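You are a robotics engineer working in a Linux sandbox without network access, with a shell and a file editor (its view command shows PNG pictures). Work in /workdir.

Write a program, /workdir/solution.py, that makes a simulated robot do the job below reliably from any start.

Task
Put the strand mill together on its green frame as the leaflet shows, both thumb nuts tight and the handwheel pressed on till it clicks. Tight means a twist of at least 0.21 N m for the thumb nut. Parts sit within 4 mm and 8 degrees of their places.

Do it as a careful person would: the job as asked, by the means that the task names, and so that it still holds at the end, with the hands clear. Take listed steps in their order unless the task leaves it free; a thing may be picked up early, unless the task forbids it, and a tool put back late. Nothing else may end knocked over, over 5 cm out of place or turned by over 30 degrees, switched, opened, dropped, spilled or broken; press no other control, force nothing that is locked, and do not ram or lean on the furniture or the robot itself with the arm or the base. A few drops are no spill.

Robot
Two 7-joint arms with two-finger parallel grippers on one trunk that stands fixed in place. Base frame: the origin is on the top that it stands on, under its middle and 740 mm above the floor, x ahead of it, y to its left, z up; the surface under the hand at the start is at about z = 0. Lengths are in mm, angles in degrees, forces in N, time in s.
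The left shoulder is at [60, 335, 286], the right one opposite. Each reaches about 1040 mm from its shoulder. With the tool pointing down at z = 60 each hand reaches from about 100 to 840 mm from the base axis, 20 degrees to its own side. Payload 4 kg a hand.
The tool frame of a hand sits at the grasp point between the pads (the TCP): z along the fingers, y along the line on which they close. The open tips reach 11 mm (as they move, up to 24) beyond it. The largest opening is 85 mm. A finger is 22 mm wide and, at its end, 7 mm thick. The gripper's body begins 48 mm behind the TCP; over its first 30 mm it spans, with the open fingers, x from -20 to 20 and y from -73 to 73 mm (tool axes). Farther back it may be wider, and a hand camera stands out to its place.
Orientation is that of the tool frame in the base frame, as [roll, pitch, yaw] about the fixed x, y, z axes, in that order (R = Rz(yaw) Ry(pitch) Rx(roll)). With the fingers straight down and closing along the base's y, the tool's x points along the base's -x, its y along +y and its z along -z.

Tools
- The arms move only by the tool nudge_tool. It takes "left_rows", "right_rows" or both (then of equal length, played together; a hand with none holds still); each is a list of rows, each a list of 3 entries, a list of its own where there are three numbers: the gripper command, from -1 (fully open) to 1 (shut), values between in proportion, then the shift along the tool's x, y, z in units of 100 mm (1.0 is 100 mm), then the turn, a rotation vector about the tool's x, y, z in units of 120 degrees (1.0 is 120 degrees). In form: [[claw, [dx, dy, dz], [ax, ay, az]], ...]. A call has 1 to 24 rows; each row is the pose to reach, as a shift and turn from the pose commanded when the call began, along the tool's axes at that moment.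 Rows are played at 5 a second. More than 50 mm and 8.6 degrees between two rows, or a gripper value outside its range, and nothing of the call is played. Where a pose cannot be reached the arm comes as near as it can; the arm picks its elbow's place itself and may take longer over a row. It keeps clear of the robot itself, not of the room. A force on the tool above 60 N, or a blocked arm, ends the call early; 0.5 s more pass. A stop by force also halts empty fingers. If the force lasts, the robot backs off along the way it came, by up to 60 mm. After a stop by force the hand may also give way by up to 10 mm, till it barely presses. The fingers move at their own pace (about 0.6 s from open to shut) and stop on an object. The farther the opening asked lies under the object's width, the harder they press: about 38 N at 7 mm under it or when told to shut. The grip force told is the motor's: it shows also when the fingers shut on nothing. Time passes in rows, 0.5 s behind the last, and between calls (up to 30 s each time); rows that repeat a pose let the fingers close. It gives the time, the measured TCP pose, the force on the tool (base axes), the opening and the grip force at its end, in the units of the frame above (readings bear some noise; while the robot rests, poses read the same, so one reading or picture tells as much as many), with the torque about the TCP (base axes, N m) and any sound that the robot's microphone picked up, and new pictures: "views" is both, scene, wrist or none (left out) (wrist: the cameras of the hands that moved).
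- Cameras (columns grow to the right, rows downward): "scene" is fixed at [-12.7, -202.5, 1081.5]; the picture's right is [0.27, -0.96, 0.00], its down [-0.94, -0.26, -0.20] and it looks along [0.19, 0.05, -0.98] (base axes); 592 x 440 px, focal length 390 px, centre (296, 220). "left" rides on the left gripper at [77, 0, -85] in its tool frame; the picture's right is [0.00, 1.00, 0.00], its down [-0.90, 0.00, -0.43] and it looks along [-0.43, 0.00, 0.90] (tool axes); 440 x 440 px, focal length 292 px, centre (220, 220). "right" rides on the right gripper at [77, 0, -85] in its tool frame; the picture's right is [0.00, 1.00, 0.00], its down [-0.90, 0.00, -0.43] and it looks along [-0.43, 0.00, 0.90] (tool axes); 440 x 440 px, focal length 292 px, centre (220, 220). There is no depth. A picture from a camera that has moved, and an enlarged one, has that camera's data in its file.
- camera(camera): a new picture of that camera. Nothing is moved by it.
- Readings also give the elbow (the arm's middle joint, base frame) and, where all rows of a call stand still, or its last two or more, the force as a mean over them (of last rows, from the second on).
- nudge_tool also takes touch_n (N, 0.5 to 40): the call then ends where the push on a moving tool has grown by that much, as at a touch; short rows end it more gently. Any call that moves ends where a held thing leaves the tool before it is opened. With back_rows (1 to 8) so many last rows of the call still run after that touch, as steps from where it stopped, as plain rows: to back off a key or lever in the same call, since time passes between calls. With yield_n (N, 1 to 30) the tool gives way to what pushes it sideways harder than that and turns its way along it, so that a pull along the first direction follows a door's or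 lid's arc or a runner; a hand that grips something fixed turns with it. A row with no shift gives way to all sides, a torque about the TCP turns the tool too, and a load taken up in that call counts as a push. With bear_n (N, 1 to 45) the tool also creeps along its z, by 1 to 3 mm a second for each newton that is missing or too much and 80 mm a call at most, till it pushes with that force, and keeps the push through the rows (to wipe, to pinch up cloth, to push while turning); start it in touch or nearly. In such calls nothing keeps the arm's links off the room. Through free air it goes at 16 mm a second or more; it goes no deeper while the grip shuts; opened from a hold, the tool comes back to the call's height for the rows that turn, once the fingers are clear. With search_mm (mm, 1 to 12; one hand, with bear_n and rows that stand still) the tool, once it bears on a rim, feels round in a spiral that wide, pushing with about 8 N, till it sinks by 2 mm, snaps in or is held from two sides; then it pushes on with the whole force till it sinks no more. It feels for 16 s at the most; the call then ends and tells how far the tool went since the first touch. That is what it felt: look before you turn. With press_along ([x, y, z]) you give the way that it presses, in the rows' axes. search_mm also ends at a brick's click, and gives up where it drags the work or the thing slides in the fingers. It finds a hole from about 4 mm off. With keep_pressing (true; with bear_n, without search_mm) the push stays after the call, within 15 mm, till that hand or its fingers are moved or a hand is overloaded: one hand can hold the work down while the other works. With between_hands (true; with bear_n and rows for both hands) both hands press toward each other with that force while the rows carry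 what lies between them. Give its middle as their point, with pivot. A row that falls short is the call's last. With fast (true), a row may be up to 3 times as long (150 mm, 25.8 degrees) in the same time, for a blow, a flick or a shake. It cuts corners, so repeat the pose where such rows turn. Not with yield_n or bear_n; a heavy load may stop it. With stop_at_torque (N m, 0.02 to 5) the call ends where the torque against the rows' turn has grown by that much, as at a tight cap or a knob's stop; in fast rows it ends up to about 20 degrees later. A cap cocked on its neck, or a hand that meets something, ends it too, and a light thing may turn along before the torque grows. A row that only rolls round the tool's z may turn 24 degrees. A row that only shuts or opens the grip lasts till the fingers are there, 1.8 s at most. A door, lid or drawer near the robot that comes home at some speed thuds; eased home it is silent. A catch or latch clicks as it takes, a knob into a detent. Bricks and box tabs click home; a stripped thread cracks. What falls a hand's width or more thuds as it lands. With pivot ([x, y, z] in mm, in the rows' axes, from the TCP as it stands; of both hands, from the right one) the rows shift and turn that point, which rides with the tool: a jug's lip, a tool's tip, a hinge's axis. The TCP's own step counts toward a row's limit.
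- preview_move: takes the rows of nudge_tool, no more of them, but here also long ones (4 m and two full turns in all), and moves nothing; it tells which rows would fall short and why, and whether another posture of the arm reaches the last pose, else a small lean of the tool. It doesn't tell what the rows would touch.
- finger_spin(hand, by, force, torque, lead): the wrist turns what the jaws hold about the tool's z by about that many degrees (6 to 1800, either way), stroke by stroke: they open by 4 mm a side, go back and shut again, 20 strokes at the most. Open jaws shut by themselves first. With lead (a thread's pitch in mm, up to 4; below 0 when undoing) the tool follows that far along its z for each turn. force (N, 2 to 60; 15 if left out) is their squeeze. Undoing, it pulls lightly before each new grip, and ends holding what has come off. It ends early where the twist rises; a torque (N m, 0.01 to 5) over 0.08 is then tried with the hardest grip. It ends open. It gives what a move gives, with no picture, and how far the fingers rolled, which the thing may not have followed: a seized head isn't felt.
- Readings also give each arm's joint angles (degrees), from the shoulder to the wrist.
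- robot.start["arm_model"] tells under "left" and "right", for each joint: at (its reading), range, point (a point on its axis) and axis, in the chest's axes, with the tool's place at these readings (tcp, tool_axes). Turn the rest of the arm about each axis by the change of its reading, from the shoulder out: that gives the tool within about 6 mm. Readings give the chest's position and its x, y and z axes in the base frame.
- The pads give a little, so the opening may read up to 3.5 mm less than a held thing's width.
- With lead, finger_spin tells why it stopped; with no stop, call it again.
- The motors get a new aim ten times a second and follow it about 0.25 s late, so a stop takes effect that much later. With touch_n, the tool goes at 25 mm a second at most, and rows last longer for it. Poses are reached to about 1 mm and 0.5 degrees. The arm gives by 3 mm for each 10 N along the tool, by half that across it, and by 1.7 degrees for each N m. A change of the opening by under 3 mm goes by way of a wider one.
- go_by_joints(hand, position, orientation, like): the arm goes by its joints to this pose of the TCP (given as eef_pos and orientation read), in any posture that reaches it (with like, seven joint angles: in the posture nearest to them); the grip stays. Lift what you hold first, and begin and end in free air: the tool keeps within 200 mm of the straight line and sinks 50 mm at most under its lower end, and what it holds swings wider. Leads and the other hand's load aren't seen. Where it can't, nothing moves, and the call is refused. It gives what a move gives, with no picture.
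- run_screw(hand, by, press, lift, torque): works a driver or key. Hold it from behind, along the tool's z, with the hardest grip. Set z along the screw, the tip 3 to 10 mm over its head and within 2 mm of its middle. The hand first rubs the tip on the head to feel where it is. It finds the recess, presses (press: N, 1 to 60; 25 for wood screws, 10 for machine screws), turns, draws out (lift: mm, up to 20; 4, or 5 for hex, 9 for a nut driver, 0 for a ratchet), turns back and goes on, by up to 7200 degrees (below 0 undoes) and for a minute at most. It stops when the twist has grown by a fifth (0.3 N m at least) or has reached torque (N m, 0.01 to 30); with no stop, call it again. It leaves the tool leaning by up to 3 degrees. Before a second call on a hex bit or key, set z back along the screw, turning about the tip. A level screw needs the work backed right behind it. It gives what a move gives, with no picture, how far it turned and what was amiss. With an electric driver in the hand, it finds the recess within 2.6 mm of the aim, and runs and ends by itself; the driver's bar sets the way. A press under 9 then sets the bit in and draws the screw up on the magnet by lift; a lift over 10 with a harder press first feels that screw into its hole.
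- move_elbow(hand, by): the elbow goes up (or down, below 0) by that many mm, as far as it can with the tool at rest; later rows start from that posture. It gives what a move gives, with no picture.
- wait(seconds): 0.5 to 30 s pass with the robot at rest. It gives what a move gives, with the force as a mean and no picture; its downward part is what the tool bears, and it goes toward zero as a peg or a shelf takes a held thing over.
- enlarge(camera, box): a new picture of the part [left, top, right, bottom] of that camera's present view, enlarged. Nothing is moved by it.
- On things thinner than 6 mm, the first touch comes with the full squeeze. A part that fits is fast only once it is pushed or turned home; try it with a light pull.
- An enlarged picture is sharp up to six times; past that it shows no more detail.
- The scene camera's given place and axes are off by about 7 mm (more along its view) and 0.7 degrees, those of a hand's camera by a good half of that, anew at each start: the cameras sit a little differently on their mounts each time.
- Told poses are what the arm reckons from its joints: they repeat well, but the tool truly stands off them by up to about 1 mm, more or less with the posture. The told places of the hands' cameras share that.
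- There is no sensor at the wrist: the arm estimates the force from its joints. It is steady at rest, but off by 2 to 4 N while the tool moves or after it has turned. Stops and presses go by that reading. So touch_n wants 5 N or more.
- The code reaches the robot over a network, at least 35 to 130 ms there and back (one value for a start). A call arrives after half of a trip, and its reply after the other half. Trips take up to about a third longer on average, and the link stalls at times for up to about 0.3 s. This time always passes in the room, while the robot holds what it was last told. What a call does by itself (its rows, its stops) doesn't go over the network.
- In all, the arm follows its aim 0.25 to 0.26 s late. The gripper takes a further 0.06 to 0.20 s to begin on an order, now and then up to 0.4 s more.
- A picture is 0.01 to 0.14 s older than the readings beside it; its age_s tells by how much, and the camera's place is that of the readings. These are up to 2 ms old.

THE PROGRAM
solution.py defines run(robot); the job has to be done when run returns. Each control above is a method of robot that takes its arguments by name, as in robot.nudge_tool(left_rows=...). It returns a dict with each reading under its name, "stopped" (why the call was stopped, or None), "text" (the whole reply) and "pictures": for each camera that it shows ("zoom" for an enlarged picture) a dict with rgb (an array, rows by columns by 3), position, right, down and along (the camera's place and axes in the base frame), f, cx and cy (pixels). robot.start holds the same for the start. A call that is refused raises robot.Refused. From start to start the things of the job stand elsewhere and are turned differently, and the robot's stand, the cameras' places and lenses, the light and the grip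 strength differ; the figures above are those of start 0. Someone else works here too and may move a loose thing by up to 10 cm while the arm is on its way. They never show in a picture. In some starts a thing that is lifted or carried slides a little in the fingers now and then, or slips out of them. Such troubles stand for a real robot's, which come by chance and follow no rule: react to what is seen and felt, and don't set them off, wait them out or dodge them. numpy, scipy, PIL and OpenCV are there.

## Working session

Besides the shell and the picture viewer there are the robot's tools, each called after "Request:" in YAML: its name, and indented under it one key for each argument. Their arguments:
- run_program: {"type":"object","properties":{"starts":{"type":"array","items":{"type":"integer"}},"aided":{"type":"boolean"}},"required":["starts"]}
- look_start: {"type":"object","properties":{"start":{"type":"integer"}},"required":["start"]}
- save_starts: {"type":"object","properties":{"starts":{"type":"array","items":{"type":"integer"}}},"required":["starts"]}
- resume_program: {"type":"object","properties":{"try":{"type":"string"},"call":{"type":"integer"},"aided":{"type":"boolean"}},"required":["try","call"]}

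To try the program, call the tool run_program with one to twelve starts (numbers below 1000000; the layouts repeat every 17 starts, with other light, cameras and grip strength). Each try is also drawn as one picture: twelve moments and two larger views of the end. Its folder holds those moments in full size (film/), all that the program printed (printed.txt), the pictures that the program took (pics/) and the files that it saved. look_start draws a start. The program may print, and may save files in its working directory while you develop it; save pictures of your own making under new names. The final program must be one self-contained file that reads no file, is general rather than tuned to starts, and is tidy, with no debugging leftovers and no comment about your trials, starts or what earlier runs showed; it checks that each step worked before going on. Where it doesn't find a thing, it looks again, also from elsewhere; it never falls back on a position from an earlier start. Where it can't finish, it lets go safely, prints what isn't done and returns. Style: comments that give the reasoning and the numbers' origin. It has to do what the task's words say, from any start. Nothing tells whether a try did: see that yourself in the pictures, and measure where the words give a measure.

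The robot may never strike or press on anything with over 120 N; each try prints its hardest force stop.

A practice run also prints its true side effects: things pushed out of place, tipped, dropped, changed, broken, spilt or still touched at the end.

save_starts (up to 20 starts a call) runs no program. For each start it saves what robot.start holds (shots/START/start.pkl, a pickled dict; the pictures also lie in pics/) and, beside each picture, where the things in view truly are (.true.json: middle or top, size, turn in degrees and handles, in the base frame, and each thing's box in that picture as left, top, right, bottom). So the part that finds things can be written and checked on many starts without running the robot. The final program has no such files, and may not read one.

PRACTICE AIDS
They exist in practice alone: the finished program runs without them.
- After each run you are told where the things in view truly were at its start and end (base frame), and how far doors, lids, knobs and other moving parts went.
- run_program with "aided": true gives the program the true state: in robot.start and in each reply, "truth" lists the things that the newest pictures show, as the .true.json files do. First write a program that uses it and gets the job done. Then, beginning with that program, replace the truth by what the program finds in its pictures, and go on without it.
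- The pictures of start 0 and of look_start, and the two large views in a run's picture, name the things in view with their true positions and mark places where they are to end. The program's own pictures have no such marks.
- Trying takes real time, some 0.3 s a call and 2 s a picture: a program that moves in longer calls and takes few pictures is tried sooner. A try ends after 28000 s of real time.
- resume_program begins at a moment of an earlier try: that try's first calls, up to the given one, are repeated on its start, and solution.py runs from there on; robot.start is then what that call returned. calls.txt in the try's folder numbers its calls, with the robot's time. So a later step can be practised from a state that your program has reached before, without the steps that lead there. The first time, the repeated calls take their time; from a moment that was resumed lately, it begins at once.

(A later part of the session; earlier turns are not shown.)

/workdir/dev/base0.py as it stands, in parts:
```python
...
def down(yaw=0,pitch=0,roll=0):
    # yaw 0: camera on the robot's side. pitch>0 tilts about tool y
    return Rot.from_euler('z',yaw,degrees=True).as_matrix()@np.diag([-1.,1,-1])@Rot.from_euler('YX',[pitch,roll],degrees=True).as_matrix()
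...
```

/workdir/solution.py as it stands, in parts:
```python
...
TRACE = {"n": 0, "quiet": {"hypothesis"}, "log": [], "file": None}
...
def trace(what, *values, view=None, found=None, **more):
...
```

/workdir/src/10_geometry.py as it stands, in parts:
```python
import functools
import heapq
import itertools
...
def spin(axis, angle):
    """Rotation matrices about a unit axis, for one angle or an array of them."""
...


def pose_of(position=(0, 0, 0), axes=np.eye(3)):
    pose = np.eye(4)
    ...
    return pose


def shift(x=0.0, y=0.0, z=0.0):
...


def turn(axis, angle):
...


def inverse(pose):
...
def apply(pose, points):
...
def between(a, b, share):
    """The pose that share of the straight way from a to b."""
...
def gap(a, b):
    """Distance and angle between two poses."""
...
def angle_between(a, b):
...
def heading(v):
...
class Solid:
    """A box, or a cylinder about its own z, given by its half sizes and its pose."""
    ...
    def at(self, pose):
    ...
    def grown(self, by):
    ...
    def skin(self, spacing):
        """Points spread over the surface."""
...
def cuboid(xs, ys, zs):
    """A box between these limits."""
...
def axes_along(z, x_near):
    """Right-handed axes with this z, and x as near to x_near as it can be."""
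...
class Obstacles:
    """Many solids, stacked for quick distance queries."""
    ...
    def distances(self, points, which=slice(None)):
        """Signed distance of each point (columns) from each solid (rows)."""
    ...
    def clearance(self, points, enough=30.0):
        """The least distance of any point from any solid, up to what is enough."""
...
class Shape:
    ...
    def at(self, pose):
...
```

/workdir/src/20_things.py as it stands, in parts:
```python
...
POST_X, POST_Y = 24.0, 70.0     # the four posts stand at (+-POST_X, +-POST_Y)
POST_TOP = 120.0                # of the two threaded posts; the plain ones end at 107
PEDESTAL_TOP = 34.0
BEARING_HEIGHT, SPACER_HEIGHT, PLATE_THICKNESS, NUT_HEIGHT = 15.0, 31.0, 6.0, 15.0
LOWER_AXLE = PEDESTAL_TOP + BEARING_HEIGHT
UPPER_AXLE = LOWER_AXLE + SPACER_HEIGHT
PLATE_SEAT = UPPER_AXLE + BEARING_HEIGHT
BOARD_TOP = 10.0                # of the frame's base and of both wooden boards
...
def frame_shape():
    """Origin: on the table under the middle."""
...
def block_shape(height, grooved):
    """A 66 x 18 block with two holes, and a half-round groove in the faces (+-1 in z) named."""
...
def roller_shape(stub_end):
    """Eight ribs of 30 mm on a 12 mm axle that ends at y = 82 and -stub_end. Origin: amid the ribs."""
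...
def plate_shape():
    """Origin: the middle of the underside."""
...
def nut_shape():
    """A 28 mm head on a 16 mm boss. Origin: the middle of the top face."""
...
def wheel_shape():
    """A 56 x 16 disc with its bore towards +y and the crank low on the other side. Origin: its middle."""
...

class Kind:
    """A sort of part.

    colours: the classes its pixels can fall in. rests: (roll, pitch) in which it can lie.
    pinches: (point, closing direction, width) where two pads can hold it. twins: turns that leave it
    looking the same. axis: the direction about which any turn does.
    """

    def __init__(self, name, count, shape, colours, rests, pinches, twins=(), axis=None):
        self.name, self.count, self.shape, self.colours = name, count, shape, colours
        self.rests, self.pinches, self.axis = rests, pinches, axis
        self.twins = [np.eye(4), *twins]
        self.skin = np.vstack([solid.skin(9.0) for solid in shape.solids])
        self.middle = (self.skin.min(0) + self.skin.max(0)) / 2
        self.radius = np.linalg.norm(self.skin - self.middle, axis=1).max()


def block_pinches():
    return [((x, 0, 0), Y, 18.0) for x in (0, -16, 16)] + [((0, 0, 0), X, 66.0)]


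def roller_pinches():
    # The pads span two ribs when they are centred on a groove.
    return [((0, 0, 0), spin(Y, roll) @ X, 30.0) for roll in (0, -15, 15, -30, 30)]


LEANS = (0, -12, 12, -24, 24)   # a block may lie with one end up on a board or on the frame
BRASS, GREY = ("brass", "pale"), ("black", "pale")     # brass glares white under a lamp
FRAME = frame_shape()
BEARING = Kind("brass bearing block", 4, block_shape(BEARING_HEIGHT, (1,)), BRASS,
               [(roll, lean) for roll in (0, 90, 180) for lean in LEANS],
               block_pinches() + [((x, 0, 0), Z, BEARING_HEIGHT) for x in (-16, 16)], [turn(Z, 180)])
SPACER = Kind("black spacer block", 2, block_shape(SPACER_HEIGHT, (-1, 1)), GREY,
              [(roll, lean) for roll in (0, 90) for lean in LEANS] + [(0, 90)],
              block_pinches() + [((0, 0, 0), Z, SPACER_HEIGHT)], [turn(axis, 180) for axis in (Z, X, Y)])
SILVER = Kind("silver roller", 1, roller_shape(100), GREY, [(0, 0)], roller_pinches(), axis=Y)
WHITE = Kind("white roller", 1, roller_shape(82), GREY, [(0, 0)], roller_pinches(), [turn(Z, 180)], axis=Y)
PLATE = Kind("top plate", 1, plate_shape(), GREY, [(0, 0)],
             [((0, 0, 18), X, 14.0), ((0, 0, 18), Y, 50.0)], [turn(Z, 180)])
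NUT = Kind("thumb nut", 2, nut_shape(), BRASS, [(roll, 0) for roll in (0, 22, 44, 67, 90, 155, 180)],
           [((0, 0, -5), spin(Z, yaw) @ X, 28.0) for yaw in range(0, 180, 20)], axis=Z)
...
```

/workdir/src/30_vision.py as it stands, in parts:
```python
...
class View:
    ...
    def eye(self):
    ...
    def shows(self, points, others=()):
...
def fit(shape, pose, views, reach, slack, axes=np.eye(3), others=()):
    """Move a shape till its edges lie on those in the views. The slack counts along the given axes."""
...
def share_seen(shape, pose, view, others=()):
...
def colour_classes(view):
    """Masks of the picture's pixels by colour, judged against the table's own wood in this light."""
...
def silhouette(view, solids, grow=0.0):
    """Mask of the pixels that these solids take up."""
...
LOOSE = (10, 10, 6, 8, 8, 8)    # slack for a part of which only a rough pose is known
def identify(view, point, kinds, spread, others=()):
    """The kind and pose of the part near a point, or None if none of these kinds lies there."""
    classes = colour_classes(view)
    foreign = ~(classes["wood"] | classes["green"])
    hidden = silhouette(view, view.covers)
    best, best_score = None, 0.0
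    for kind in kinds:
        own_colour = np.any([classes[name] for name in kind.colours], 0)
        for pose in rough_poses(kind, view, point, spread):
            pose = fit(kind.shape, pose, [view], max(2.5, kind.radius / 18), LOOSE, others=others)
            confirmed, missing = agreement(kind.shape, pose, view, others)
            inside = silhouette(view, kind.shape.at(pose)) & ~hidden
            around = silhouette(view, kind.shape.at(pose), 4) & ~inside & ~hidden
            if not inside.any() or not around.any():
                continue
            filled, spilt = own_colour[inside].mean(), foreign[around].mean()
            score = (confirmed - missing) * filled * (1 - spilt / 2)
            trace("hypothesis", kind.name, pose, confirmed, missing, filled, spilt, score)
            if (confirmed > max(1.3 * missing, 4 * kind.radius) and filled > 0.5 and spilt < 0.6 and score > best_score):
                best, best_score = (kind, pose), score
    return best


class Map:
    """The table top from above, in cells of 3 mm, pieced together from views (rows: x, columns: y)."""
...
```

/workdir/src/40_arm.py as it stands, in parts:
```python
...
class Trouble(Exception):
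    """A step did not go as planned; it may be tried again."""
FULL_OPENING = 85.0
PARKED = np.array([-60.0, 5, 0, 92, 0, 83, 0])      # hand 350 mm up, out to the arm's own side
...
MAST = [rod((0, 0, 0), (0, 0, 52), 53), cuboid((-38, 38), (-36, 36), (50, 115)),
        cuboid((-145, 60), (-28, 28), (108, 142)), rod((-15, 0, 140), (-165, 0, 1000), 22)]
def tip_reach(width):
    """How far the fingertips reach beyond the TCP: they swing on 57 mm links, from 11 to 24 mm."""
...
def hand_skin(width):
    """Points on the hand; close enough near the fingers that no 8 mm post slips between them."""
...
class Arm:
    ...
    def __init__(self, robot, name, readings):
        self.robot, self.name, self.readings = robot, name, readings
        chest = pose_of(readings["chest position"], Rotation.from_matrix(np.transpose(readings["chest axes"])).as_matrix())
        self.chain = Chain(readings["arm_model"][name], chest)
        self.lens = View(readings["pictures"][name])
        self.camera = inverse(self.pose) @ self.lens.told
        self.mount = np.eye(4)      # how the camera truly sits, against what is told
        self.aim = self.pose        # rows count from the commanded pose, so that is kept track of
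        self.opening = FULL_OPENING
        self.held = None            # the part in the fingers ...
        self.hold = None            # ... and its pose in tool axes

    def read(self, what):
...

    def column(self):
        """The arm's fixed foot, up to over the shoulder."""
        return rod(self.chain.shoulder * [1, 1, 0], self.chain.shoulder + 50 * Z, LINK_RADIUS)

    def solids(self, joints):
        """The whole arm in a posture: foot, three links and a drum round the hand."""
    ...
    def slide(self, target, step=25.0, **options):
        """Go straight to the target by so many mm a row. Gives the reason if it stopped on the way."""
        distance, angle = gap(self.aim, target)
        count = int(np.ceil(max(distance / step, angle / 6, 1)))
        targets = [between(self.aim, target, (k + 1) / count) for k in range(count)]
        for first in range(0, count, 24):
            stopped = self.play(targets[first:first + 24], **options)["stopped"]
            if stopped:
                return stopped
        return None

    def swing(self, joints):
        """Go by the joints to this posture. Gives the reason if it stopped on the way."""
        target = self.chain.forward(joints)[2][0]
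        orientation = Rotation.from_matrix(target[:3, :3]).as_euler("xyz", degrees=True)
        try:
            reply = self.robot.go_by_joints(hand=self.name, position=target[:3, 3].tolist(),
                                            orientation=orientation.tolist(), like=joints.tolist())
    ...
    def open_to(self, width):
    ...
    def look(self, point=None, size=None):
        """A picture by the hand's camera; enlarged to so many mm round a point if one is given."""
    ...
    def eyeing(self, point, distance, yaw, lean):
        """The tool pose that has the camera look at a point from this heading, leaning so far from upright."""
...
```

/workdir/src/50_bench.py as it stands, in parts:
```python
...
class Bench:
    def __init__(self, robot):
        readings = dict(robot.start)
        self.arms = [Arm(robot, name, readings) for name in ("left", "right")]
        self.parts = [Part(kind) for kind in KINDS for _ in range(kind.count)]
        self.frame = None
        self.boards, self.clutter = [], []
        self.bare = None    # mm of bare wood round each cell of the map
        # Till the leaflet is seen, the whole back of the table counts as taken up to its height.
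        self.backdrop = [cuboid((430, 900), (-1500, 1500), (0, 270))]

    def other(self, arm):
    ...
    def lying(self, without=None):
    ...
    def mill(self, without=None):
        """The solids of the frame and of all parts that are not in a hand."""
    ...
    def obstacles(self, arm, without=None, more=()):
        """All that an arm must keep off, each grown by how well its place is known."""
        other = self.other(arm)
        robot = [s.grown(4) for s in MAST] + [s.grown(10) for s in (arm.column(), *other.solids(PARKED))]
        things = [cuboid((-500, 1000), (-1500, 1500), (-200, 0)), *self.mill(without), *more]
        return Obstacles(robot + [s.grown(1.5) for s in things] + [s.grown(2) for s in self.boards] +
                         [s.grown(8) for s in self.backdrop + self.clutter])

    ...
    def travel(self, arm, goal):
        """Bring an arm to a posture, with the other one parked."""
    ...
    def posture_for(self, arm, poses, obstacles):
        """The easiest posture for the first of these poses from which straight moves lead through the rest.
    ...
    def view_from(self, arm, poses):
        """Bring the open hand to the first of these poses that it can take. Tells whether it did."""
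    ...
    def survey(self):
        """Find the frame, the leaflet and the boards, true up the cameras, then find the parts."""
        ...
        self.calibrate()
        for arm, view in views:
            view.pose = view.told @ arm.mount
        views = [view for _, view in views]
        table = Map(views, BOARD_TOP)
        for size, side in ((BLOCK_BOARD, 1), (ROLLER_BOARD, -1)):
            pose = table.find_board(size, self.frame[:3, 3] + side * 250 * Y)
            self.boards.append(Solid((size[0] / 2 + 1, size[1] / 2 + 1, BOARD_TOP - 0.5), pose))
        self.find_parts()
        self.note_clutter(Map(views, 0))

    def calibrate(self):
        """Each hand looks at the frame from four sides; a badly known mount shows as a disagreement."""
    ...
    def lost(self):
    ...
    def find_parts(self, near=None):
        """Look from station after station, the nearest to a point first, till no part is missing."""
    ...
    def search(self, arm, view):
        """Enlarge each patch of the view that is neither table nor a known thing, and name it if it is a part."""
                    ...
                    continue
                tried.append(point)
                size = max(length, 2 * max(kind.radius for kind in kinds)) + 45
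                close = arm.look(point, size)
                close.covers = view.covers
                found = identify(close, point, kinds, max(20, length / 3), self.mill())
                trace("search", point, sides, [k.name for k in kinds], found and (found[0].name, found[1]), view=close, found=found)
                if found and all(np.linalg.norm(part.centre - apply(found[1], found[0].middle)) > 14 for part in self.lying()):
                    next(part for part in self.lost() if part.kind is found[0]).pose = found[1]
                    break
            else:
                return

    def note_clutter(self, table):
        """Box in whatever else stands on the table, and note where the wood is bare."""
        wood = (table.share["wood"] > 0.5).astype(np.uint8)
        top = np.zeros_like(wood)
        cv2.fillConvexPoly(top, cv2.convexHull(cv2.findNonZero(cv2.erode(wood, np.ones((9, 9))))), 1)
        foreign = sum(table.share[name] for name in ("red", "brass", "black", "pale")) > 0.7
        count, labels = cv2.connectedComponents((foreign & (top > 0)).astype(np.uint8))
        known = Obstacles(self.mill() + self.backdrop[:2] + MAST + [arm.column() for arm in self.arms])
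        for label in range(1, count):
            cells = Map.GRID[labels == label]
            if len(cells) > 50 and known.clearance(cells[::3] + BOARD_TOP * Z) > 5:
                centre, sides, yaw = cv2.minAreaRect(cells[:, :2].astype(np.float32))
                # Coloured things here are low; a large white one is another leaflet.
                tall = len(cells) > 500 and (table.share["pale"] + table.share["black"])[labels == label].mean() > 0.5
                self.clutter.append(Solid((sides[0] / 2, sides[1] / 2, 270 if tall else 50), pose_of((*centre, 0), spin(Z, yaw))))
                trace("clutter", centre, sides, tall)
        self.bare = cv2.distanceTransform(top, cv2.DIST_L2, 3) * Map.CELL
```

View /workdir/tmp/m.png

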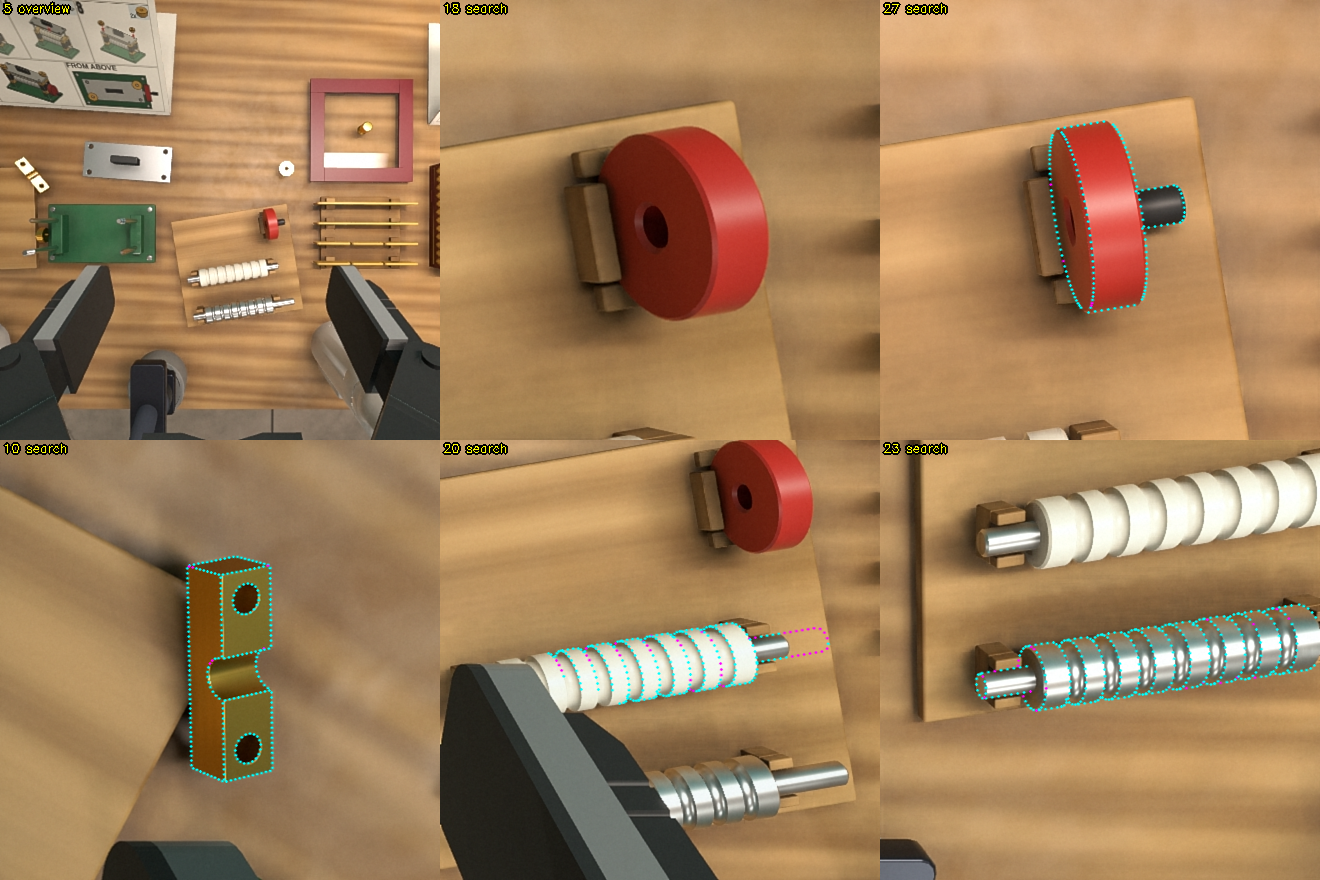

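```bash
cd /workdir && python3 - <<'EOF'
s=open('src/20_things.py').read()
s=s[:s.index('class Kind:')]+'''class Kind:
    """A sort of part.

    colours: the classes its pixels can fall in. rests: (roll, pitch) in which it can lie.
    pinches: (point, closing direction, width) where two pads can hold it. bites: how far the
    fingertips may reach past that point, the best first. twins: turns that leave it looking the
    same. axis: the direction about which any turn does.
    """

    def __init__(self, name, count, shape, colours, rests, pinches, bites, twins=(), axis=None):
        self.name, self.count, self.shape, self.colours = name, count, shape, colours
        self.rests, self.pinches, self.bites, self.axis = rests, pinches, bites, axis
        self.twins = [np.eye(4), *twins]
        self.skin = np.vstack([solid.skin(9.0) for solid in shape.solids])
        self.middle = (self.skin.min(0) + self.skin.max(0)) / 2
        self.radius = np.linalg.norm(self.skin - self.middle, axis=1).max()

    def flat_rests(self):
        """The axes in which it lies still on a level surface."""
        return [spin(Y, pitch) @ spin(X, roll) for roll, pitch in self.rests if roll % 90 == pitch % 90 == 0]

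    def tip_over(self, a, b):
        """The angle by which it has to be tipped to get from axes a to axes b; turning about the upright is free."""
        if self.axis is not None:
            return min(abs(angle_between(a[2, :3], self.axis) - angle_between(b[2, :3] @ twin[:3, :3], self.axis))
                       for twin in self.twins)
        return min(angle_between(a[2, :3], b[2, :3] @ twin[:3, :3]) for twin in self.twins)

    def tidied(self, pose):
        """A measured pose made level if it is so within 1.5 mm; a round part gets a level x axis."""
        axes = pose[:3, :3]
        if self.axis is not None:
            level = np.cross(Z, axes @ self.axis) @ axes * (1 if self.axis is Z else -1)
            axes = axes @ spin(self.axis, np.degrees(np.arctan2(np.cross(X, level) @ self.axis, level[0])))
        up = np.round(axes[2])
        if up.any() and np.radians(angle_between(axes[2], up)) * self.radius < 1.5 and up @ up == 1:
            axes = Rotation.from_rotvec(np.cross(axes @ up, Z)).as_matrix() @ axes
        return pose_of(apply(pose, self.middle) - axes @ self.middle, axes)


def block_pinches():
    return [((x, 0, 0), Y, 18.0) for x in (0, -3, 3, -16, 16)] + [((0, 0, 0), X, 66.0)]


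def round_pinches(point, axis, width, angles):
    return [(point, spin(axis, angle) @ X, width) for angle in angles]


LEANS = (0, -12, 12, -24, 24)   # a block may lie with one end up on a board or on the frame
BRASS, GREY = ("brass", "pale"), ("black", "pale")     # brass glares white under a lamp
FRAME = frame_shape()
BEARING = Kind("brass bearing block", 4, block_shape(BEARING_HEIGHT, (1,)), BRASS,
               [(roll, lean) for roll in (0, 90, 180) for lean in LEANS],
               block_pinches() + [((x, 0, 0), Z, BEARING_HEIGHT) for x in (-16, 16)], (5, 3, 0, -2), [turn(Z, 180)])
SPACER = Kind("black spacer block", 2, block_shape(SPACER_HEIGHT, (-1, 1)), GREY,
              [(roll, lean) for roll in (0, 90) for lean in LEANS] + [(0, 90)],
              block_pinches() + [((0, 0, 0), Z, SPACER_HEIGHT)], (6, 1, -2, -5), [turn(axis, 180) for axis in (Z, X, Y)])
# The pads span two ribs of a roller when they are centred on its middle groove.
ROLLER_PINCHES = round_pinches((0, 0, 0), Y, 30.0, (0, -15, 15, -30, 30))
SILVER = Kind("silver roller", 1, roller_shape(100), GREY, [(0, 0)], ROLLER_PINCHES, (11, 8, 5), axis=Y)
WHITE = Kind("white roller", 1, roller_shape(82), ("pale",), [(0, 0)], ROLLER_PINCHES, (11, 8, 5), [turn(Z, 180)], axis=Y)
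PLATE = Kind("top plate", 1, plate_shape(), GREY, [(0, 0)],
             [((0, 0, 18), X, 14.0), ((0, 0, 18), Y, 50.0)], (9, 6, 3), [turn(Z, 180)])
NUT = Kind("thumb nut", 2, nut_shape(), BRASS, [(roll, 0) for roll in (0, 22, 44, 67, 90, 155, 180)],
           round_pinches((0, 0, -5), Z, 28.0, range(0, 180, 20)), (7, 4, 1), axis=Z)
WHEEL = Kind("handwheel", 1, wheel_shape(), ("red",), [(0, 0), (-90, 0), (60, 0)],
             round_pinches((0, 0, 0), Y, 56.0, range(-90, 90, 15)), (12, 9, 5, 0, -3))
KINDS = (BEARING, SPACER, SILVER, WHITE, PLATE, NUT, WHEEL)


class Seat:
    """A part's place in the mill, in the frame's axes.

    lead: the shifts from that place through which the part comes in. lean: how far the tool may
    lean from upright there. turns: other ways round in which the part may sit, with their cost.
    """

    def __init__(self, name, kind, place, lead, lean, turns=()):
        self.name, self.kind, self.place, self.lead, self.lean = name, kind, place, lead, lean
        self.turns = [(cost, twin @ other) for twin in kind.twins for cost, other in [(0, np.eye(4)), *turns]]
        self.part = None

    def ways(self, frame):
        """Each way in, as (cost, the part's poses from where it hovers to where it sits)."""
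        return [(cost, [frame @ shift(*step) @ self.place @ turned for step in [*self.lead, (0, 0, 0)]])
                for cost, turned in self.turns]


def leaflet_steps():
    """The seats in the order of the leaflet's pictures 2 to 9."""

    def stacked(name, kind, place, lean=20, turns=()):
        # It hovers with its underside 12 mm over the tall posts.
        return Seat(name, kind, place, [(0, 0, POST_TOP + 12 - apply(place, kind.skin)[:, 2].min())], lean, turns)

    def pair(name, kind, height, roll=0):
        return [stacked(f"{side} {name}", kind, shift(0, y, height) @ turn(X, roll)) for side, y in sides]

    sides = (("left", POST_Y), ("right", -POST_Y))
    rolls = [(0, turn(Y, roll)) for roll in (-15, 15, -30, 30)]
    return [*pair("lower bearing block", BEARING, PEDESTAL_TOP + BEARING_HEIGHT / 2),
            stacked("silver roller", SILVER, shift(z=LOWER_AXLE), turns=rolls),
            *pair("spacer block", SPACER, LOWER_AXLE + SPACER_HEIGHT / 2),
            stacked("white roller", WHITE, shift(z=UPPER_AXLE), turns=rolls),
            *pair("upper bearing block", BEARING, UPPER_AXLE + BEARING_HEIGHT / 2, roll=180),
            stacked("top plate", PLATE, shift(z=PLATE_SEAT)),
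            *[stacked(f"{side} thumb nut", NUT, shift(-np.sign(y) * POST_X, y, PLATE_SEAT + PLATE_THICKNESS + NUT_HEIGHT),
                      lean=1, turns=[(0, turn(Z, yaw)) for yaw in range(30, 360, 30)]) for side, y in sides],
            Seat("handwheel", WHEEL, shift(0, -95, LOWER_AXLE), [(0, -23, 75), (0, -23, 0)], 50,
                 [(abs(roll) / 5, turn(Y, roll)) for roll in range(-165, 181, 15) if roll])]


'''
open('src/20_things.py','w').write(s)

s=open('src/30_vision.py').read()
s=s.replace('''            if (confirmed > max(1.3 * missing, 4 * kind.radius) and filled > 0.5 and spilt < 0.6 and score > best_score):
                best, best_score = (kind, pose), score
    return best
''','''            if confirmed > max(1.3 * missing, 4 * kind.radius) and filled > 0.5 and spilt < 0.6 and score > best_score:
                best, best_score = (kind, pose), score
    # What a finger or the picture's border cuts off could be just what tells two kinds apart.
    return best if best and view.shows(apply(best[1], best[0].skin)).mean() > 0.97 else None
''')
open('src/30_vision.py','w').write(s)

s=open('src/10_geometry.py').read()
s=s.replace("import functools\n","import collections\nimport functools\n")
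open('src/10_geometry.py','w').write(s)

s=open('src/50_bench.py').read()
s=s.replace('''    def note_clutter(self, table):''','''    def review(self, arm, view):
        """Check in a wide view that the loose parts still lie where they did, and look for any that do not."""
        classes, hidden = colour_classes(view), silhouette(view, view.covers, 3)
        for part in self.lying():
            if not part.fitted and view.shows(apply(part.pose, part.kind.skin), self.mill(part)).mean() > 0.7:
                inside = silhouette(view, part.solids()) & ~hidden
                if inside.any() and (classes["wood"] | classes["green"])[inside].mean() > 0.7:
                    trace("gone", part.kind.name, part.pose, view=view, found=(part.kind, part.pose))
                    part.pose = None
        self.search(arm, view)

    def inspect(self, part):
        """Measure a loose part closely, in two views at least 25 degrees apart."""
        kind, centre = part.kind, part.centre
        # An arm works most freely about 430 mm from its shoulder.
        for arm in sorted(self.arms, key=lambda arm: abs(np.linalg.norm((centre - arm.chain.shoulder)[:2]) - 430)):
            out, views = heading(centre - arm.chain.shoulder), []
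            poses = [arm.eyeing(centre, distance + 2 * kind.radius, out + yaw, lean) for distance in (190, 260, 340)
                     for yaw in (0, -45, 45, -90, 90, 135, -135) for lean in (20, -10, 5, 32, -22)]
            while len(views) < 2 and self.view_from(arm, poses):
                if not views:
                    self.review(arm, self.wide_view(arm))
                    if part.pose is None or np.linalg.norm(part.centre - centre) > 20:
                        raise Trouble(f"the {kind.name} no longer lies where it did")
                views.append(arm.look(centre, 2 * kind.radius + 50))
                poses = [pose for pose in poses if angle_between((pose @ arm.camera)[:3, 2], views[0].pose[:3, 2]) > 25]
            if views:
                break
        else:
            raise Trouble(f"no camera gets near the {kind.name}")
        others = self.mill(part)
        guesses = [found[1] for view in views if (found := identify(view, centre, [kind], 20, others))] + [part.pose]
        fits = [fit(kind.shape, guess, views, 4, LOOSE, others=others) for guess in guesses]
        seen = [np.mean([share_seen(kind.shape, pose, view, others) for view in views]) for pose in fits]
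        for view in views:
            trace("inspect", kind.name, part.pose, fits[np.argmax(seen)], seen, view=view, found=(kind, fits[np.argmax(seen)]), others=others)
        if max(seen) < 0.55:
            part.pose = None
            raise Trouble(f"the {kind.name} no longer lies where it did")
        part.pose = kind.tidied(fits[np.argmax(seen)])

    def note_clutter(self, table):''')
s=s.replace('''            return None
        view = arm.look()
        view.covers += MAST + arm.solids(arm.joints)[:2] + self.other(arm).solids(PARKED)
        return view
''','''            return None
        return self.wide_view(arm)

    def wide_view(self, arm):
        view = arm.look()
        view.covers += MAST + arm.solids(arm.joints)[:2] + self.other(arm).solids(PARKED)
        return view
''')
s=s.replace('''        self.find_parts()
        self.note_clutter(Map(views, 0))
''','''        self.find_parts()
        self.note_cradles()
        self.note_clutter(Map(views, 0))
''')
s=s.replace('''    def note_clutter(self, table):''','''    def note_cradles(self):
        """The rollers and the wheel come in low wooden cradles, which hardly show against the board."""
        for part in self.lying():
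            under = pose_of(part.pose[:3, 3] * [1, 1, 0], axes_along(Z, np.cross(part.pose[:3, 1], Z)))
            if part.kind in (SILVER, WHITE):
                self.cradles += [cuboid((-13, 13), (y - 7, y + 7), (0, 34)).at(under) for y in (-70, 70)]
            elif part.kind is WHEEL:
                self.cradles.append(cuboid((-23, 23), (-15, 15), (0, 21)).at(under))

    def note_clutter(self, table):''')
s=s.replace("self.boards, self.clutter = [], []","self.boards, self.cradles, self.clutter = [], [], []")
s=s.replace("[s.grown(2) for s in self.boards]","[s.grown(2) for s in self.boards + self.cradles]")
s=s.replace('''                    next(part for part in self.lost() if part.kind is found[0]).pose = found[1]''','''                    next(part for part in self.lost() if part.kind is found[0]).pose = found[0].tidied(found[1])''')
open('src/50_bench.py','w').write(s)
EOF
cat > src/60_grips.py <<'EOF'
# ---------------------------------------------------------------------------
# Choosing grips. One grip has to suit both where a part lies and where it goes.
# ---------------------------------------------------------------------------

Grip = collections.namedtuple("Grip", "cost tool width")            # tool: its pose in the part's axes
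Plan = collections.namedtuple("Plan", "arm part grip opening way")  # way: the part's poses on the way in
MAX_LEAN = 51.0     # enough to tip a part over by 90 degrees in one carry
HOVER = 100.0       # mm over a grip, where joint moves begin and end
RELEASE_GAP = 4.0   # mm by which each pad draws back to let go


@functools.lru_cache(None)
def grips_of(kind):
    """Every pinch, with the camera to either side, from every 5 degrees round it and to every depth."""
    grips = []
    for (point, closing, width), side, angle in itertools.product(kind.pinches, (1, -1), range(0, 360, 5)):
        z = spin(closing, angle) @ axes_along(closing, np.eye(3)[np.abs(closing).argmin()])[:, 0]
        axes = np.column_stack([np.cross(side * closing, z), side * closing, z])
        for bite in kind.bites:
            # Shallow grips hold less, and a part held off its middle or by its ends swivels more easily.
            cost = (kind.bites[0] - bite) / 3 + abs(point[0]) / 6 + (width > kind.pinches[0][2] + 20)
            grips.append(Grip(cost, pose_of(point + (bite - tip_reach(width)) * z, axes), width))
    return grips


def lean_of(tool):
    return np.degrees(np.arccos(np.clip(-tool[2, 2], -1, 1)))


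def backed_off(tool, by):
    """The tool raised by so much, as steeply as can be without moving along the line on which it closes."""
    return pose_of(by * axes_along(tool[:3, 1], Z)[:, 0]) @ tool


def sweep(poses, step):
    """Poses at most a step apart along straight moves through these."""
    counts = [int(gap(a, b)[0] / step) + 1 for a, b in zip(poses, poses[1:])]
    return [between(a, b, k / count) for a, b, count in zip(poses, poses[1:], counts) for k in range(count)] + poses[-1:]


def hand_fits(obstacles, tools, width):
    return all(obstacles.clearance(apply(tool, hand_skin(round(width))), 1.0) > 0 for tool in tools)


class Planner:
    """Plans the carrying of one part, among the other things as they now stand."""

    def __init__(self, bench, part):
        self.bench, self.part, self.kind = bench, part, part.kind
        self.around = {arm: bench.obstacles(arm, without=part) for arm in bench.arms}
        self.known = {}

    def taking(self, arm, tool, width):
        """(cost, opening) for coming down on a part with the tool at this pose, or None."""
        way = sweep([tool, backed_off(tool, HOVER)], 12)
        if hand_fits(self.around[arm], way, width):
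            # The wider the fingers come down, the less it matters if the part is a little off.
            for cost, spare in enumerate((9.0, 6.0, 3.5)):
                opening = min(width + 2 * spare, FULL_OPENING)
                if hand_fits(self.around[arm], way, opening):
                    posture = self.bench.posture_for(arm, [way[-1], tool], self.around[arm])
                    return posture and (cost + posture[0] / 8, opening)
        return None

    def leaving(self, arm, tools, width):
        """The cost of taking the tool in through these poses and opening it there, or None."""
        if not all(hand_fits(self.around[arm], tools[-1:], width + 2 * spare) for spare in (0, RELEASE_GAP)):
            return None
        posture = (hand_fits(self.around[arm], sweep(tools[::-1], 12), width + 2 * RELEASE_GAP)
                   and self.bench.posture_for(arm, tools, self.around[arm]))
        return (posture[0] / 8,) if posture else None

    def recall(self, check, arm, tools, width):
        key = (check.__name__, arm, (np.round(tools, 2) + 0.0).tobytes(), width)
        if key not in self.known:
            self.known[key] = check(arm, tools, width)
        return self.known[key]

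    def carry(self, pose, ways, lean):
        """The best plan to take the part from this pose and bring it in by one of the ways, or None."""
        grips = [(grip.cost + lean_of(pose @ grip.tool) / 15, grip) for grip in grips_of(self.kind)
                 if lean_of(pose @ grip.tool) < MAX_LEAN]
        options = [(cost + extra + tilt / 8, grip, way) for cost, grip in grips for extra, way in ways
                   if (tilt := lean_of(way[-1] @ grip.tool)) < lean + 0.5]
        best, best_cost = None, np.inf
        for cost, grip, way in sorted(options, key=lambda option: option[0]):
            if cost >= best_cost:
                break
            for arm in self.bench.arms:
                take = self.recall(self.taking, arm, pose @ grip.tool, grip.width)
                leave = take and self.recall(self.leaving, arm, [step @ grip.tool for step in way], grip.width)
                if leave and cost + take[0] + leave[0] < best_cost:
                    best, best_cost = Plan(arm, self.part, grip, take[1], way), cost + take[0] + leave[0]
        trace("plan", self.kind.name, best and (best.arm.name, best.grip.tool, best.grip.width, best.opening), best_cost, len(options))
        return best

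    def free_spots(self):
        """Points on the table or a board with room for the part and the hand, well apart, the best first."""
        bench, radius = self.bench, self.kind.radius
        spots = Map.GRID[::4, ::4][bench.bare[::4, ::4] > radius + 60]
        # A spot is either wholly on a board or clear of it.
        flat = Obstacles([Solid(board.half + [0, 0, 500], board.pose) for board in bench.boards]).distances(spots).min(0)
        spots = (spots + np.outer(flat < 0, BOARD_TOP * Z))[np.abs(flat) > radius + 6]
        # The mill is kept clear with the room that the wheel and its hand need on the right.
        busy = [cuboid((-65, 65), (-150, 105), (0, 130)).at(bench.frame), *bench.mill(self.part), *bench.cradles,
                *[s.grown(45) for s in MAST + [arm.column() for arm in bench.arms] + bench.backdrop + bench.clutter]]
        room = Obstacles(busy).distances(spots + 10 * Z).min(0) - radius
        stretch = sum(np.maximum(0, np.abs(np.linalg.norm((spots - arm.chain.shoulder)[:, :2], axis=1) - 460) - 180)
                      for arm in bench.arms)
        chosen = []
        for k in np.argsort(stretch / 8 + np.linalg.norm(spots - bench.frame[:3, 3], axis=1) / 20 - np.minimum(room, 40)):
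            if room[k] > 15 and all(np.linalg.norm(spots[k] - spot) > 70 for spot in chosen):
                chosen.append(spots[k])
        return chosen[:8]

    def ways_down(self, spot, rest):
        """The ways to set the part down on a spot in this rest, turned every 30 degrees."""
        height = -((self.kind.skin - self.kind.middle) @ rest[2]).min()
        poses = [pose_of(spot + height * Z - axes @ self.kind.middle, axes) for axes in spin(Z, np.arange(0, 360, 30)) @ rest]
        return [(0, [shift(z=HOVER) @ pose, pose]) for pose in poses]

    def stopover(self, seat):
        """A plan to set the part down where it can be taken to its seat, or at least lies more nearly right."""
        kind, ways = self.kind, seat.ways(self.bench.frame)
        spots = self.free_spots()
        for rest in sorted(kind.flat_rests(), key=lambda rest: kind.tip_over(rest, seat.place)):
            left = kind.tip_over(rest, seat.place)
            if left > max(kind.tip_over(self.part.pose, seat.place) - 20, 1):
                break
            for spot in spots:
                downs = self.ways_down(spot, rest)
                while plan := self.carry(self.part.pose, [(cost, [step @ twin for step in way])
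                                                          for cost, way in downs for twin in kind.twins], MAX_LEAN):
                    if left > 1 or self.carry(plan.way[-1], ways, seat.lean):
                        return plan
                    downs = [down for down in downs
                             if not any(np.allclose(down[1][-1] @ twin, plan.way[-1]) for twin in kind.twins)]
        return None


EOF
cat > src/70_job.py <<'EOF'
# ---------------------------------------------------------------------------
# The job.
# ---------------------------------------------------------------------------

LIGHT_TOUCH = 7.0   # N; the force reading wanders by up to 4 N while the tool moves
FIRM_TOUCH = 12.0   # N; more than a part needs to slide down its posts
TRIES = 8           # setbacks allowed in one step


class Fitter:
    def __init__(self, robot):
        self.robot = robot
        self.bench = Bench(robot)
        self.seats = leaflet_steps()

    # -- one step -----------------------------------------------------------

    def complete(self, seat):
        """Keep at one step of the leaflet till its part is seen in place."""
        for _ in range(TRIES):
            try:
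                for _ in range(6):
                    self.advance(seat)
                    if seat.part:
                        print(f"done: {seat.name}")
                        return
            except Trouble as trouble:
                print(f"{seat.name}: {trouble}")
                trace("TROUBLE", str(trouble))
                self.recover()
        raise Trouble(f"the {seat.name} could not be fitted")

    def advance(self, seat):
        """Carry one part: into the seat if that can be done, else out of the way or to where it is easier to take."""
        bench = self.bench
        bench.find_parts(bench.frame[:3, 3])
        loose = [part for part in bench.lying() if not part.fitted]
        parts = [part for part in loose if part.kind is seat.kind]
        if not parts:
            raise Trouble(f"no {seat.kind.name} is to be seen")
        place = (bench.frame @ seat.place)[:3, 3]
        part = min(parts, key=lambda part: (round(seat.kind.tip_over(part.pose, seat.place) / 90), not self.in_the_way(part),
                                            np.linalg.norm(part.centre - place)))
        stray = next((other for other in loose if other is not part and self.in_the_way(other)), None)
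        bench.inspect(stray or part)
        planner = Planner(bench, stray or part)
        if stray:
            own = [later for later in self.seats if later.kind is stray.kind and not later.part]
            seat = min(own, key=lambda later: stray.kind.tip_over(stray.pose, later.place))
        elif plan := planner.carry(part.pose, seat.ways(bench.frame), seat.lean):
            self.take(plan)
            self.install(plan, seat)
            return
        plan = planner.stopover(seat)
        if not plan:
            raise Trouble(f"no grip reaches the {planner.kind.name}")
        self.take(plan)
        self.set_down(plan.arm, plan.way)

    def in_the_way(self, part):
        """Whether a part lies on the frame's base or where the wheel has to pass."""
        zone = [cuboid((-55, 55), (-100, 100), (0, 200)), cuboid((-40, 40), (-150, -100), (18, 200))]
        return Obstacles(zone).clearance(apply(inverse(self.bench.frame) @ part.pose, part.kind.skin)) < 0

    # -- taking and setting down --------------------------------------------

    def go_to(self, arm, tools, without=None):
        """Travel to the first of these tool poses, in a posture that also serves for the rest."""
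        posture = self.bench.posture_for(arm, tools, self.bench.obstacles(arm, without))
        if not posture:
            raise Trouble(f"the {arm.name} arm does not reach")
        self.bench.travel(arm, posture[1])

    def take(self, plan):
        arm, part, grip = plan.arm, plan.part, plan.grip
        kind, others = part.kind, self.bench.mill(part)
        self.go_to(arm, [backed_off(part.pose @ grip.tool, HOVER), part.pose @ grip.tool])
        arm.opening = plan.opening
        # The last look is from just over the part, so that it cannot be moved unnoticed.
        for height in (HOVER - 10, 45):
            if arm.slide(backed_off(part.pose @ grip.tool, height), 15):
                raise Trouble(f"the hand was stopped on its way to the {kind.name}")
            view = arm.look(part.centre, 2 * kind.radius + 30)
            pose = fit(kind.shape, part.pose, [view], 2.5, (2, 2, 0.7, 0.5, 0.5, 2), others=others)
            trace("approach", height, pose, share_seen(kind.shape, pose, view, others), view=view, found=(kind, pose), others=others)
            if share_seen(kind.shape, pose, view, others) < 0.5 or gap(pose, part.pose)[0] > 4:
                raise Trouble(f"the {kind.name} has been moved")
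            part.pose = pose
        tool = part.pose @ grip.tool
        if arm.slide(tool, 4, touch_n=LIGHT_TOUCH) and gap(arm.pose, tool)[0] > 2:
            raise Trouble(f"a finger met something beside the {kind.name}")
        arm.open_to(0)
        trace("shut", arm.width, grip.width, arm.pose, tool, arm.read("wrist_force"))
        # The pads give by up to 3.5 mm.
        if not grip.width - 4.5 < arm.width < grip.width + 2:
            arm.open_to(plan.opening)
            raise Trouble(f"the fingers did not close squarely on the {kind.name}")
        arm.held, arm.hold, arm.pinch = part, inverse(grip.tool), arm.width
        self.moved(arm, arm.slide(backed_off(tool, 25), 5, touch_n=2 * FIRM_TOUCH) or arm.slide(backed_off(tool, HOVER)))
        self.check_hold(arm)

    def moved(self, arm, stopped):
        if stopped:
            raise Trouble(stopped)

    def check_hold(self, arm):
        """Measure how the part now sits in the fingers: the pads leave it free to slide and swivel between them."""
        kind = arm.held.kind
        if not arm.is_holding():
            raise Trouble(f"the {kind.name} has slipped out of the fingers")
        pose = arm.pose @ arm.hold
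        view = arm.look(apply(pose, kind.middle), 2 * kind.radius + 40)
        fits = [fit(kind.shape, pose, [view], reach, (4, 0.7, 4, 1, 6, 1), arm.pose[:3, :3]) for reach in (1.5, 4, 8)]
        seen = [share_seen(kind.shape, pose, view) for pose in fits]
        hold = inverse(arm.pose) @ fits[np.argmax(seen)]
        trace("hold", hold @ inverse(arm.hold), seen, arm.width, view=view, found=(kind, arm.pose @ hold))
        if max(seen) < 0.45:
            raise Trouble(f"the {kind.name} has shifted in the fingers")
        arm.hold = hold
        return view

    def set_down(self, arm, way):
        """Lower the held part onto the table till it touches, let go and rise."""
        self.go_to(arm, [step @ inverse(arm.hold) for step in way])
        self.moved(arm, arm.slide(shift(z=45) @ way[-1] @ inverse(arm.hold)))
        self.check_hold(arm)
        tool = way[-1] @ inverse(arm.hold)
        stopped = arm.slide(shift(z=5) @ tool, 4, touch_n=LIGHT_TOUCH)
        if stopped:
            raise Trouble(f"something is in the way where the {arm.held.kind.name} was to be set down")
        arm.slide(shift(z=-2) @ tool, 1, touch_n=LIGHT_TOUCH)
        trace("set down", arm.pose, tool, arm.read("wrist_force"))
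        self.let_go(arm, way[-1])
        arm.slide(backed_off(arm.aim, HOVER))

    @staticmethod
    def let_go(arm, pose):
        arm.open_to(arm.pinch + 2 + 2 * RELEASE_GAP)
        arm.held.pose, arm.held = pose, None

    # -- fitting ------------------------------------------------------------

    def sight(self, arm):
        """How far the mill stands from where it is thought to be, as this hand sees it from here.

        The held part is measured from the same place, so the errors of arm and camera cancel.
        """
        bench = self.bench
        views = [self.check_hold(arm), arm.look()]
        others = [solid for part in bench.lying() for solid in part.solids()] + arm.held.kind.shape.at(arm.pose @ arm.hold)
        frame = fit(FRAME, bench.frame, views, 2.5, (1.5, 1.5, 0.7, 0.1, 0.1, 0.2), others=others)
        for view in views:
            trace("sight", inverse(bench.frame) @ frame, share_seen(FRAME, frame, view, others), view=view, found=(FRAME, frame), others=others)
        return frame @ inverse(bench.frame)

    def install(self, plan, seat):
        arm, part = plan.arm, plan.part
        self.go_to(arm, [step @ inverse(arm.hold) for step in plan.way])
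        method = {NUT: self.screw_on, WHEEL: self.press_on}.get(part.kind, self.lower_in)
        method(arm, plan.way)
        self.confirm(arm, part, seat)

    def lower_in(self, arm, way):
        """Lower the held part over the posts, or between them, till it sits."""
        for _ in range(4):
            error = self.sight(arm)
            over, home = (error @ step @ inverse(arm.hold) for step in way)
            self.moved(arm, arm.slide(over, 5))
            # Slowly till both the tall posts and the short ones, 13 mm lower, have entered.
            stopped = (arm.slide(shift(z=-30) @ over, 2, touch_n=FIRM_TOUCH)
                       or arm.slide(shift(z=5) @ home, 4, touch_n=FIRM_TOUCH)
                       or arm.slide(shift(z=-2) @ home, 1, touch_n=LIGHT_TOUCH))
            trace("lowered", inverse(self.bench.frame) @ arm.pose @ arm.hold, arm.pose[2, 3] - home[2, 3], arm.read("wrist_force"), stopped)
            if not arm.is_holding():
                raise Trouble(f"the {arm.held.kind.name} has slipped out of the fingers")
            if arm.pose[2, 3] < home[2, 3] + 2.5:
                self.let_go(arm, way[-1])
                arm.slide(shift(z=25) @ over, 15)
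                return
            self.moved(arm, arm.slide(over, 10))
        raise Trouble(f"the {arm.held.kind.name} does not go down")

    def screw_on(self, arm, way):
        raise Halt()

    def press_on(self, arm, way):
        raise Halt()

    def confirm(self, arm, part, seat):
        """See that the part sits in its place."""
        kind, others = part.kind, self.bench.mill(part)
        arm.open_to(FULL_OPENING)
        view = arm.look(part.centre, 2 * kind.radius + 30)
        pose = fit(kind.shape, part.pose, [view], 3, (2, 2, 2, 2, 2, 2), others=others)
        trace("confirm", seat.name, inverse(part.pose) @ pose, share_seen(kind.shape, pose, view, others), view=view, found=(kind, pose), others=others)
        part.fitted, seat.part = True, part

    # -- setbacks -----------------------------------------------------------

    def recover(self):
        raise Halt()


class Halt(Exception):
    pass


EOF
python3 - <<'EOF'
s=open('/workdir/src/40_arm.py').read()
s=s.replace('''        self.hold = None            # ... and its pose in tool axes
''','''        self.hold = None            # ... its pose in tool axes ...
        self.pinch = None           # ... and the opening at which the fingers stopped on it
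''')
s=s.replace('''    def column(self):''','''    def is_holding(self):
        return self.held is not None and self.width > 5

    def column(self):''')
open('/workdir/src/40_arm.py','w').write(s)
EOF
cat > dev/main.py <<'EOF'

class _Pickler(pickle.Pickler):
    def persistent_id(self, o):
        if isinstance(o, Kind): return ("kind", o.name)
        if o is TRACE.get("robot"): return ("robot", 0)
        if isinstance(o, type) and globals().get(o.__name__) is o and o.__name__ != "Rotation": return ("class", o.__name__)
        return None


class _Unpickler(pickle.Unpickler):
    def persistent_load(self, p):
        return {k.name: k for k in KINDS}[p[1]] if p[0] == "kind" else TRACE["robot"] if p[0] == "robot" else globals()[p[1]]


class _Counted:
    def __init__(self, robot):
        self._r, self.n, self.start, self.Refused = robot, 0, robot.start, robot.Refused

    def __getattr__(self, name):
        def call(**k):
            self.n += 1
            r = getattr(self._r, name)(**k)
            if r.get("stopped") or "sound" in r["text"] or name == "finger_spin":
                trace("call", self.n, name, r["stopped"], [l for l in r["text"].split("\n") if not l.startswith(("left_", "right_", "chest", "clock"))])
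            return r
        return call


def _save(fitter, name):
    with open(name, "wb") as f:
        _Pickler(f).dump(fitter)


def run(robot):
    TRACE["file"] = open("trace.txt", "w")
    TRACE["robot"] = robot = _Counted(robot)
    if RESUME:
        import base64, io, zlib
        fitter = _Unpickler(io.BytesIO(zlib.decompress(base64.b64decode(RESUME[1])))).load()
        robot.n = RESUME[0]
    else:
        fitter = Fitter(robot)
        for arm in fitter.bench.arms:
            arm.lens.smooth = None
            arm.lens.rgb = arm.lens.rgb * 0
        fitter.bench.arms[0].readings.pop("pictures")
        fitter.bench.survey()
    try:
        for seat in fitter.seats:
            if not seat.part:
                trace("STEP", seat.name, robot.n, fitter.bench.arms[0].readings["clock"])
                _save(fitter, "state_%d.pkl" % robot.n)
                fitter.complete(seat)
    except Halt:
        _save(fitter, "state_%d.pkl" % robot.n)
        trace("HALT", robot.n)
EOF
cat > build.py <<'EOF'
import sys,glob,base64,zlib
# build.py [main] [run call]
main=sys.argv[1] if len(sys.argv)>1 else 'main'
s=''.join(open(f).read() for f in sorted(glob.glob('/workdir/src/*.py')))
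r=None
if len(sys.argv)>3:
    r=(int(sys.argv[3]),base64.b64encode(zlib.compress(open('/workdir/runs/%s/state_%s.pkl'%(sys.argv[2],sys.argv[3]),'rb').read())).decode())
open('/workdir/solution.py','w').write(s+'RESUME = %r\n'%(r,)+open('/workdir/dev/%s.py'%main).read())
EOF
python3 build.py && python3 -c "exec(open('solution.py').read())" && head -5 runs/007_start10/calls.txt | cut -c1-200
```

```text
1 0.8 s nudge_tool
2 1.9 s nudge_tool
3 10.0 s go_by_joints
4 14.2 s go_by_joints
5 18.2 s go_by_joints
```

Request:
run_program:
  starts: [4]

```text
start 4: the program ran to its end; ended at 263 s after 103 calls; force stops 0; side effects: none; picture: runs/008_start4/film.png
truly, at the start (base frame, mm): brass bearing block middle [78.0, 99.0, 8.0], turned 166.0 degrees; black spacer block middle [-7.0, 213.0, 16.0], turned 83.0 degrees; brass bearing block middle [225.0, 321.0, 18.0], turned -89.0 degrees; brass bearing block middle [431.0, 277.0, 8.0], turned 174.0 degrees; black spacer block middle [230.0, 193.0, 26.0], turned -12.0 degrees; brass bearing block middle [325.0, 322.0, 18.0], turned -89.0 degrees; top plate middle [347.0, 27.0, 15.0], turned -89.0 degrees; silver grooved roller middle [190.0, -224.0, 32.0], turned 4.0 degrees; white grooved roller middle [257.0, -214.0, 32.0], turned -3.0 degrees; thumb nut middle [404.0, -170.0, 8.0], turned 118.0 degrees; thumb nut middle [109.0, -21.0, 8.0], turned -127.0 degrees; red handwheel middle [334.0, -302.0, 38.0], turned -179.0 degrees; mill leaflet middle [555.0, -89.0, 133.0], turned -93.0 degrees; block board middle [275.0, 251.0, 5.0], turned -89.0 degrees; roller board middle [265.0, -224.0, 17.0], turned -89.0 degrees
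truly, at the end (base frame, mm): brass bearing block middle [78.0, 99.0, 8.0], turned 166.0 degrees; black spacer block middle [-7.0, 213.0, 16.0], turned 83.0 degrees; brass bearing block middle [225.0, 321.0, 18.0], turned -89.0 degrees; black spacer block middle [230.0, 193.0, 26.0], turned -12.0 degrees; brass bearing block middle [325.0, 322.0, 18.0], turned -89.0 degrees; top plate middle [347.0, 27.0, 15.0], turned -89.0 degrees; silver grooved roller middle [484.0, 422.0, 15.0], turned -180.0 degrees; white grooved roller middle [257.0, -214.0, 32.0], turned -179.0 degrees; thumb nut middle [404.0, -170.0, 8.0], turned 118.0 degrees; thumb nut middle [109.0, -21.0, 8.0], turned -127.0 degrees; red handwheel middle [334.0, -302.0, 38.0], turned -179.0 degrees; roller board middle [265.0, -224.0, 17.0], turned -89.0 degrees; red gift box middle [255.0, -705.0, 26.0], turned -90.0 degrees; mill leaflet middle [555.0, -89.0, 133.0], turned -93.0 degrees; gold divider middle [241.0, -475.0, 22.0], turned -90.0 degrees; gold divider middle [205.0, -475.0, 22.0], turned -90.0 degrees
looking from elsewhere: the left arm has no clear way
looking from elsewhere: the left arm has no clear way
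looking from elsewhere: the left arm has no clear way
looking from elsewhere: the left arm has no clear way
left lower bearing block: no grip reaches the white roller
```

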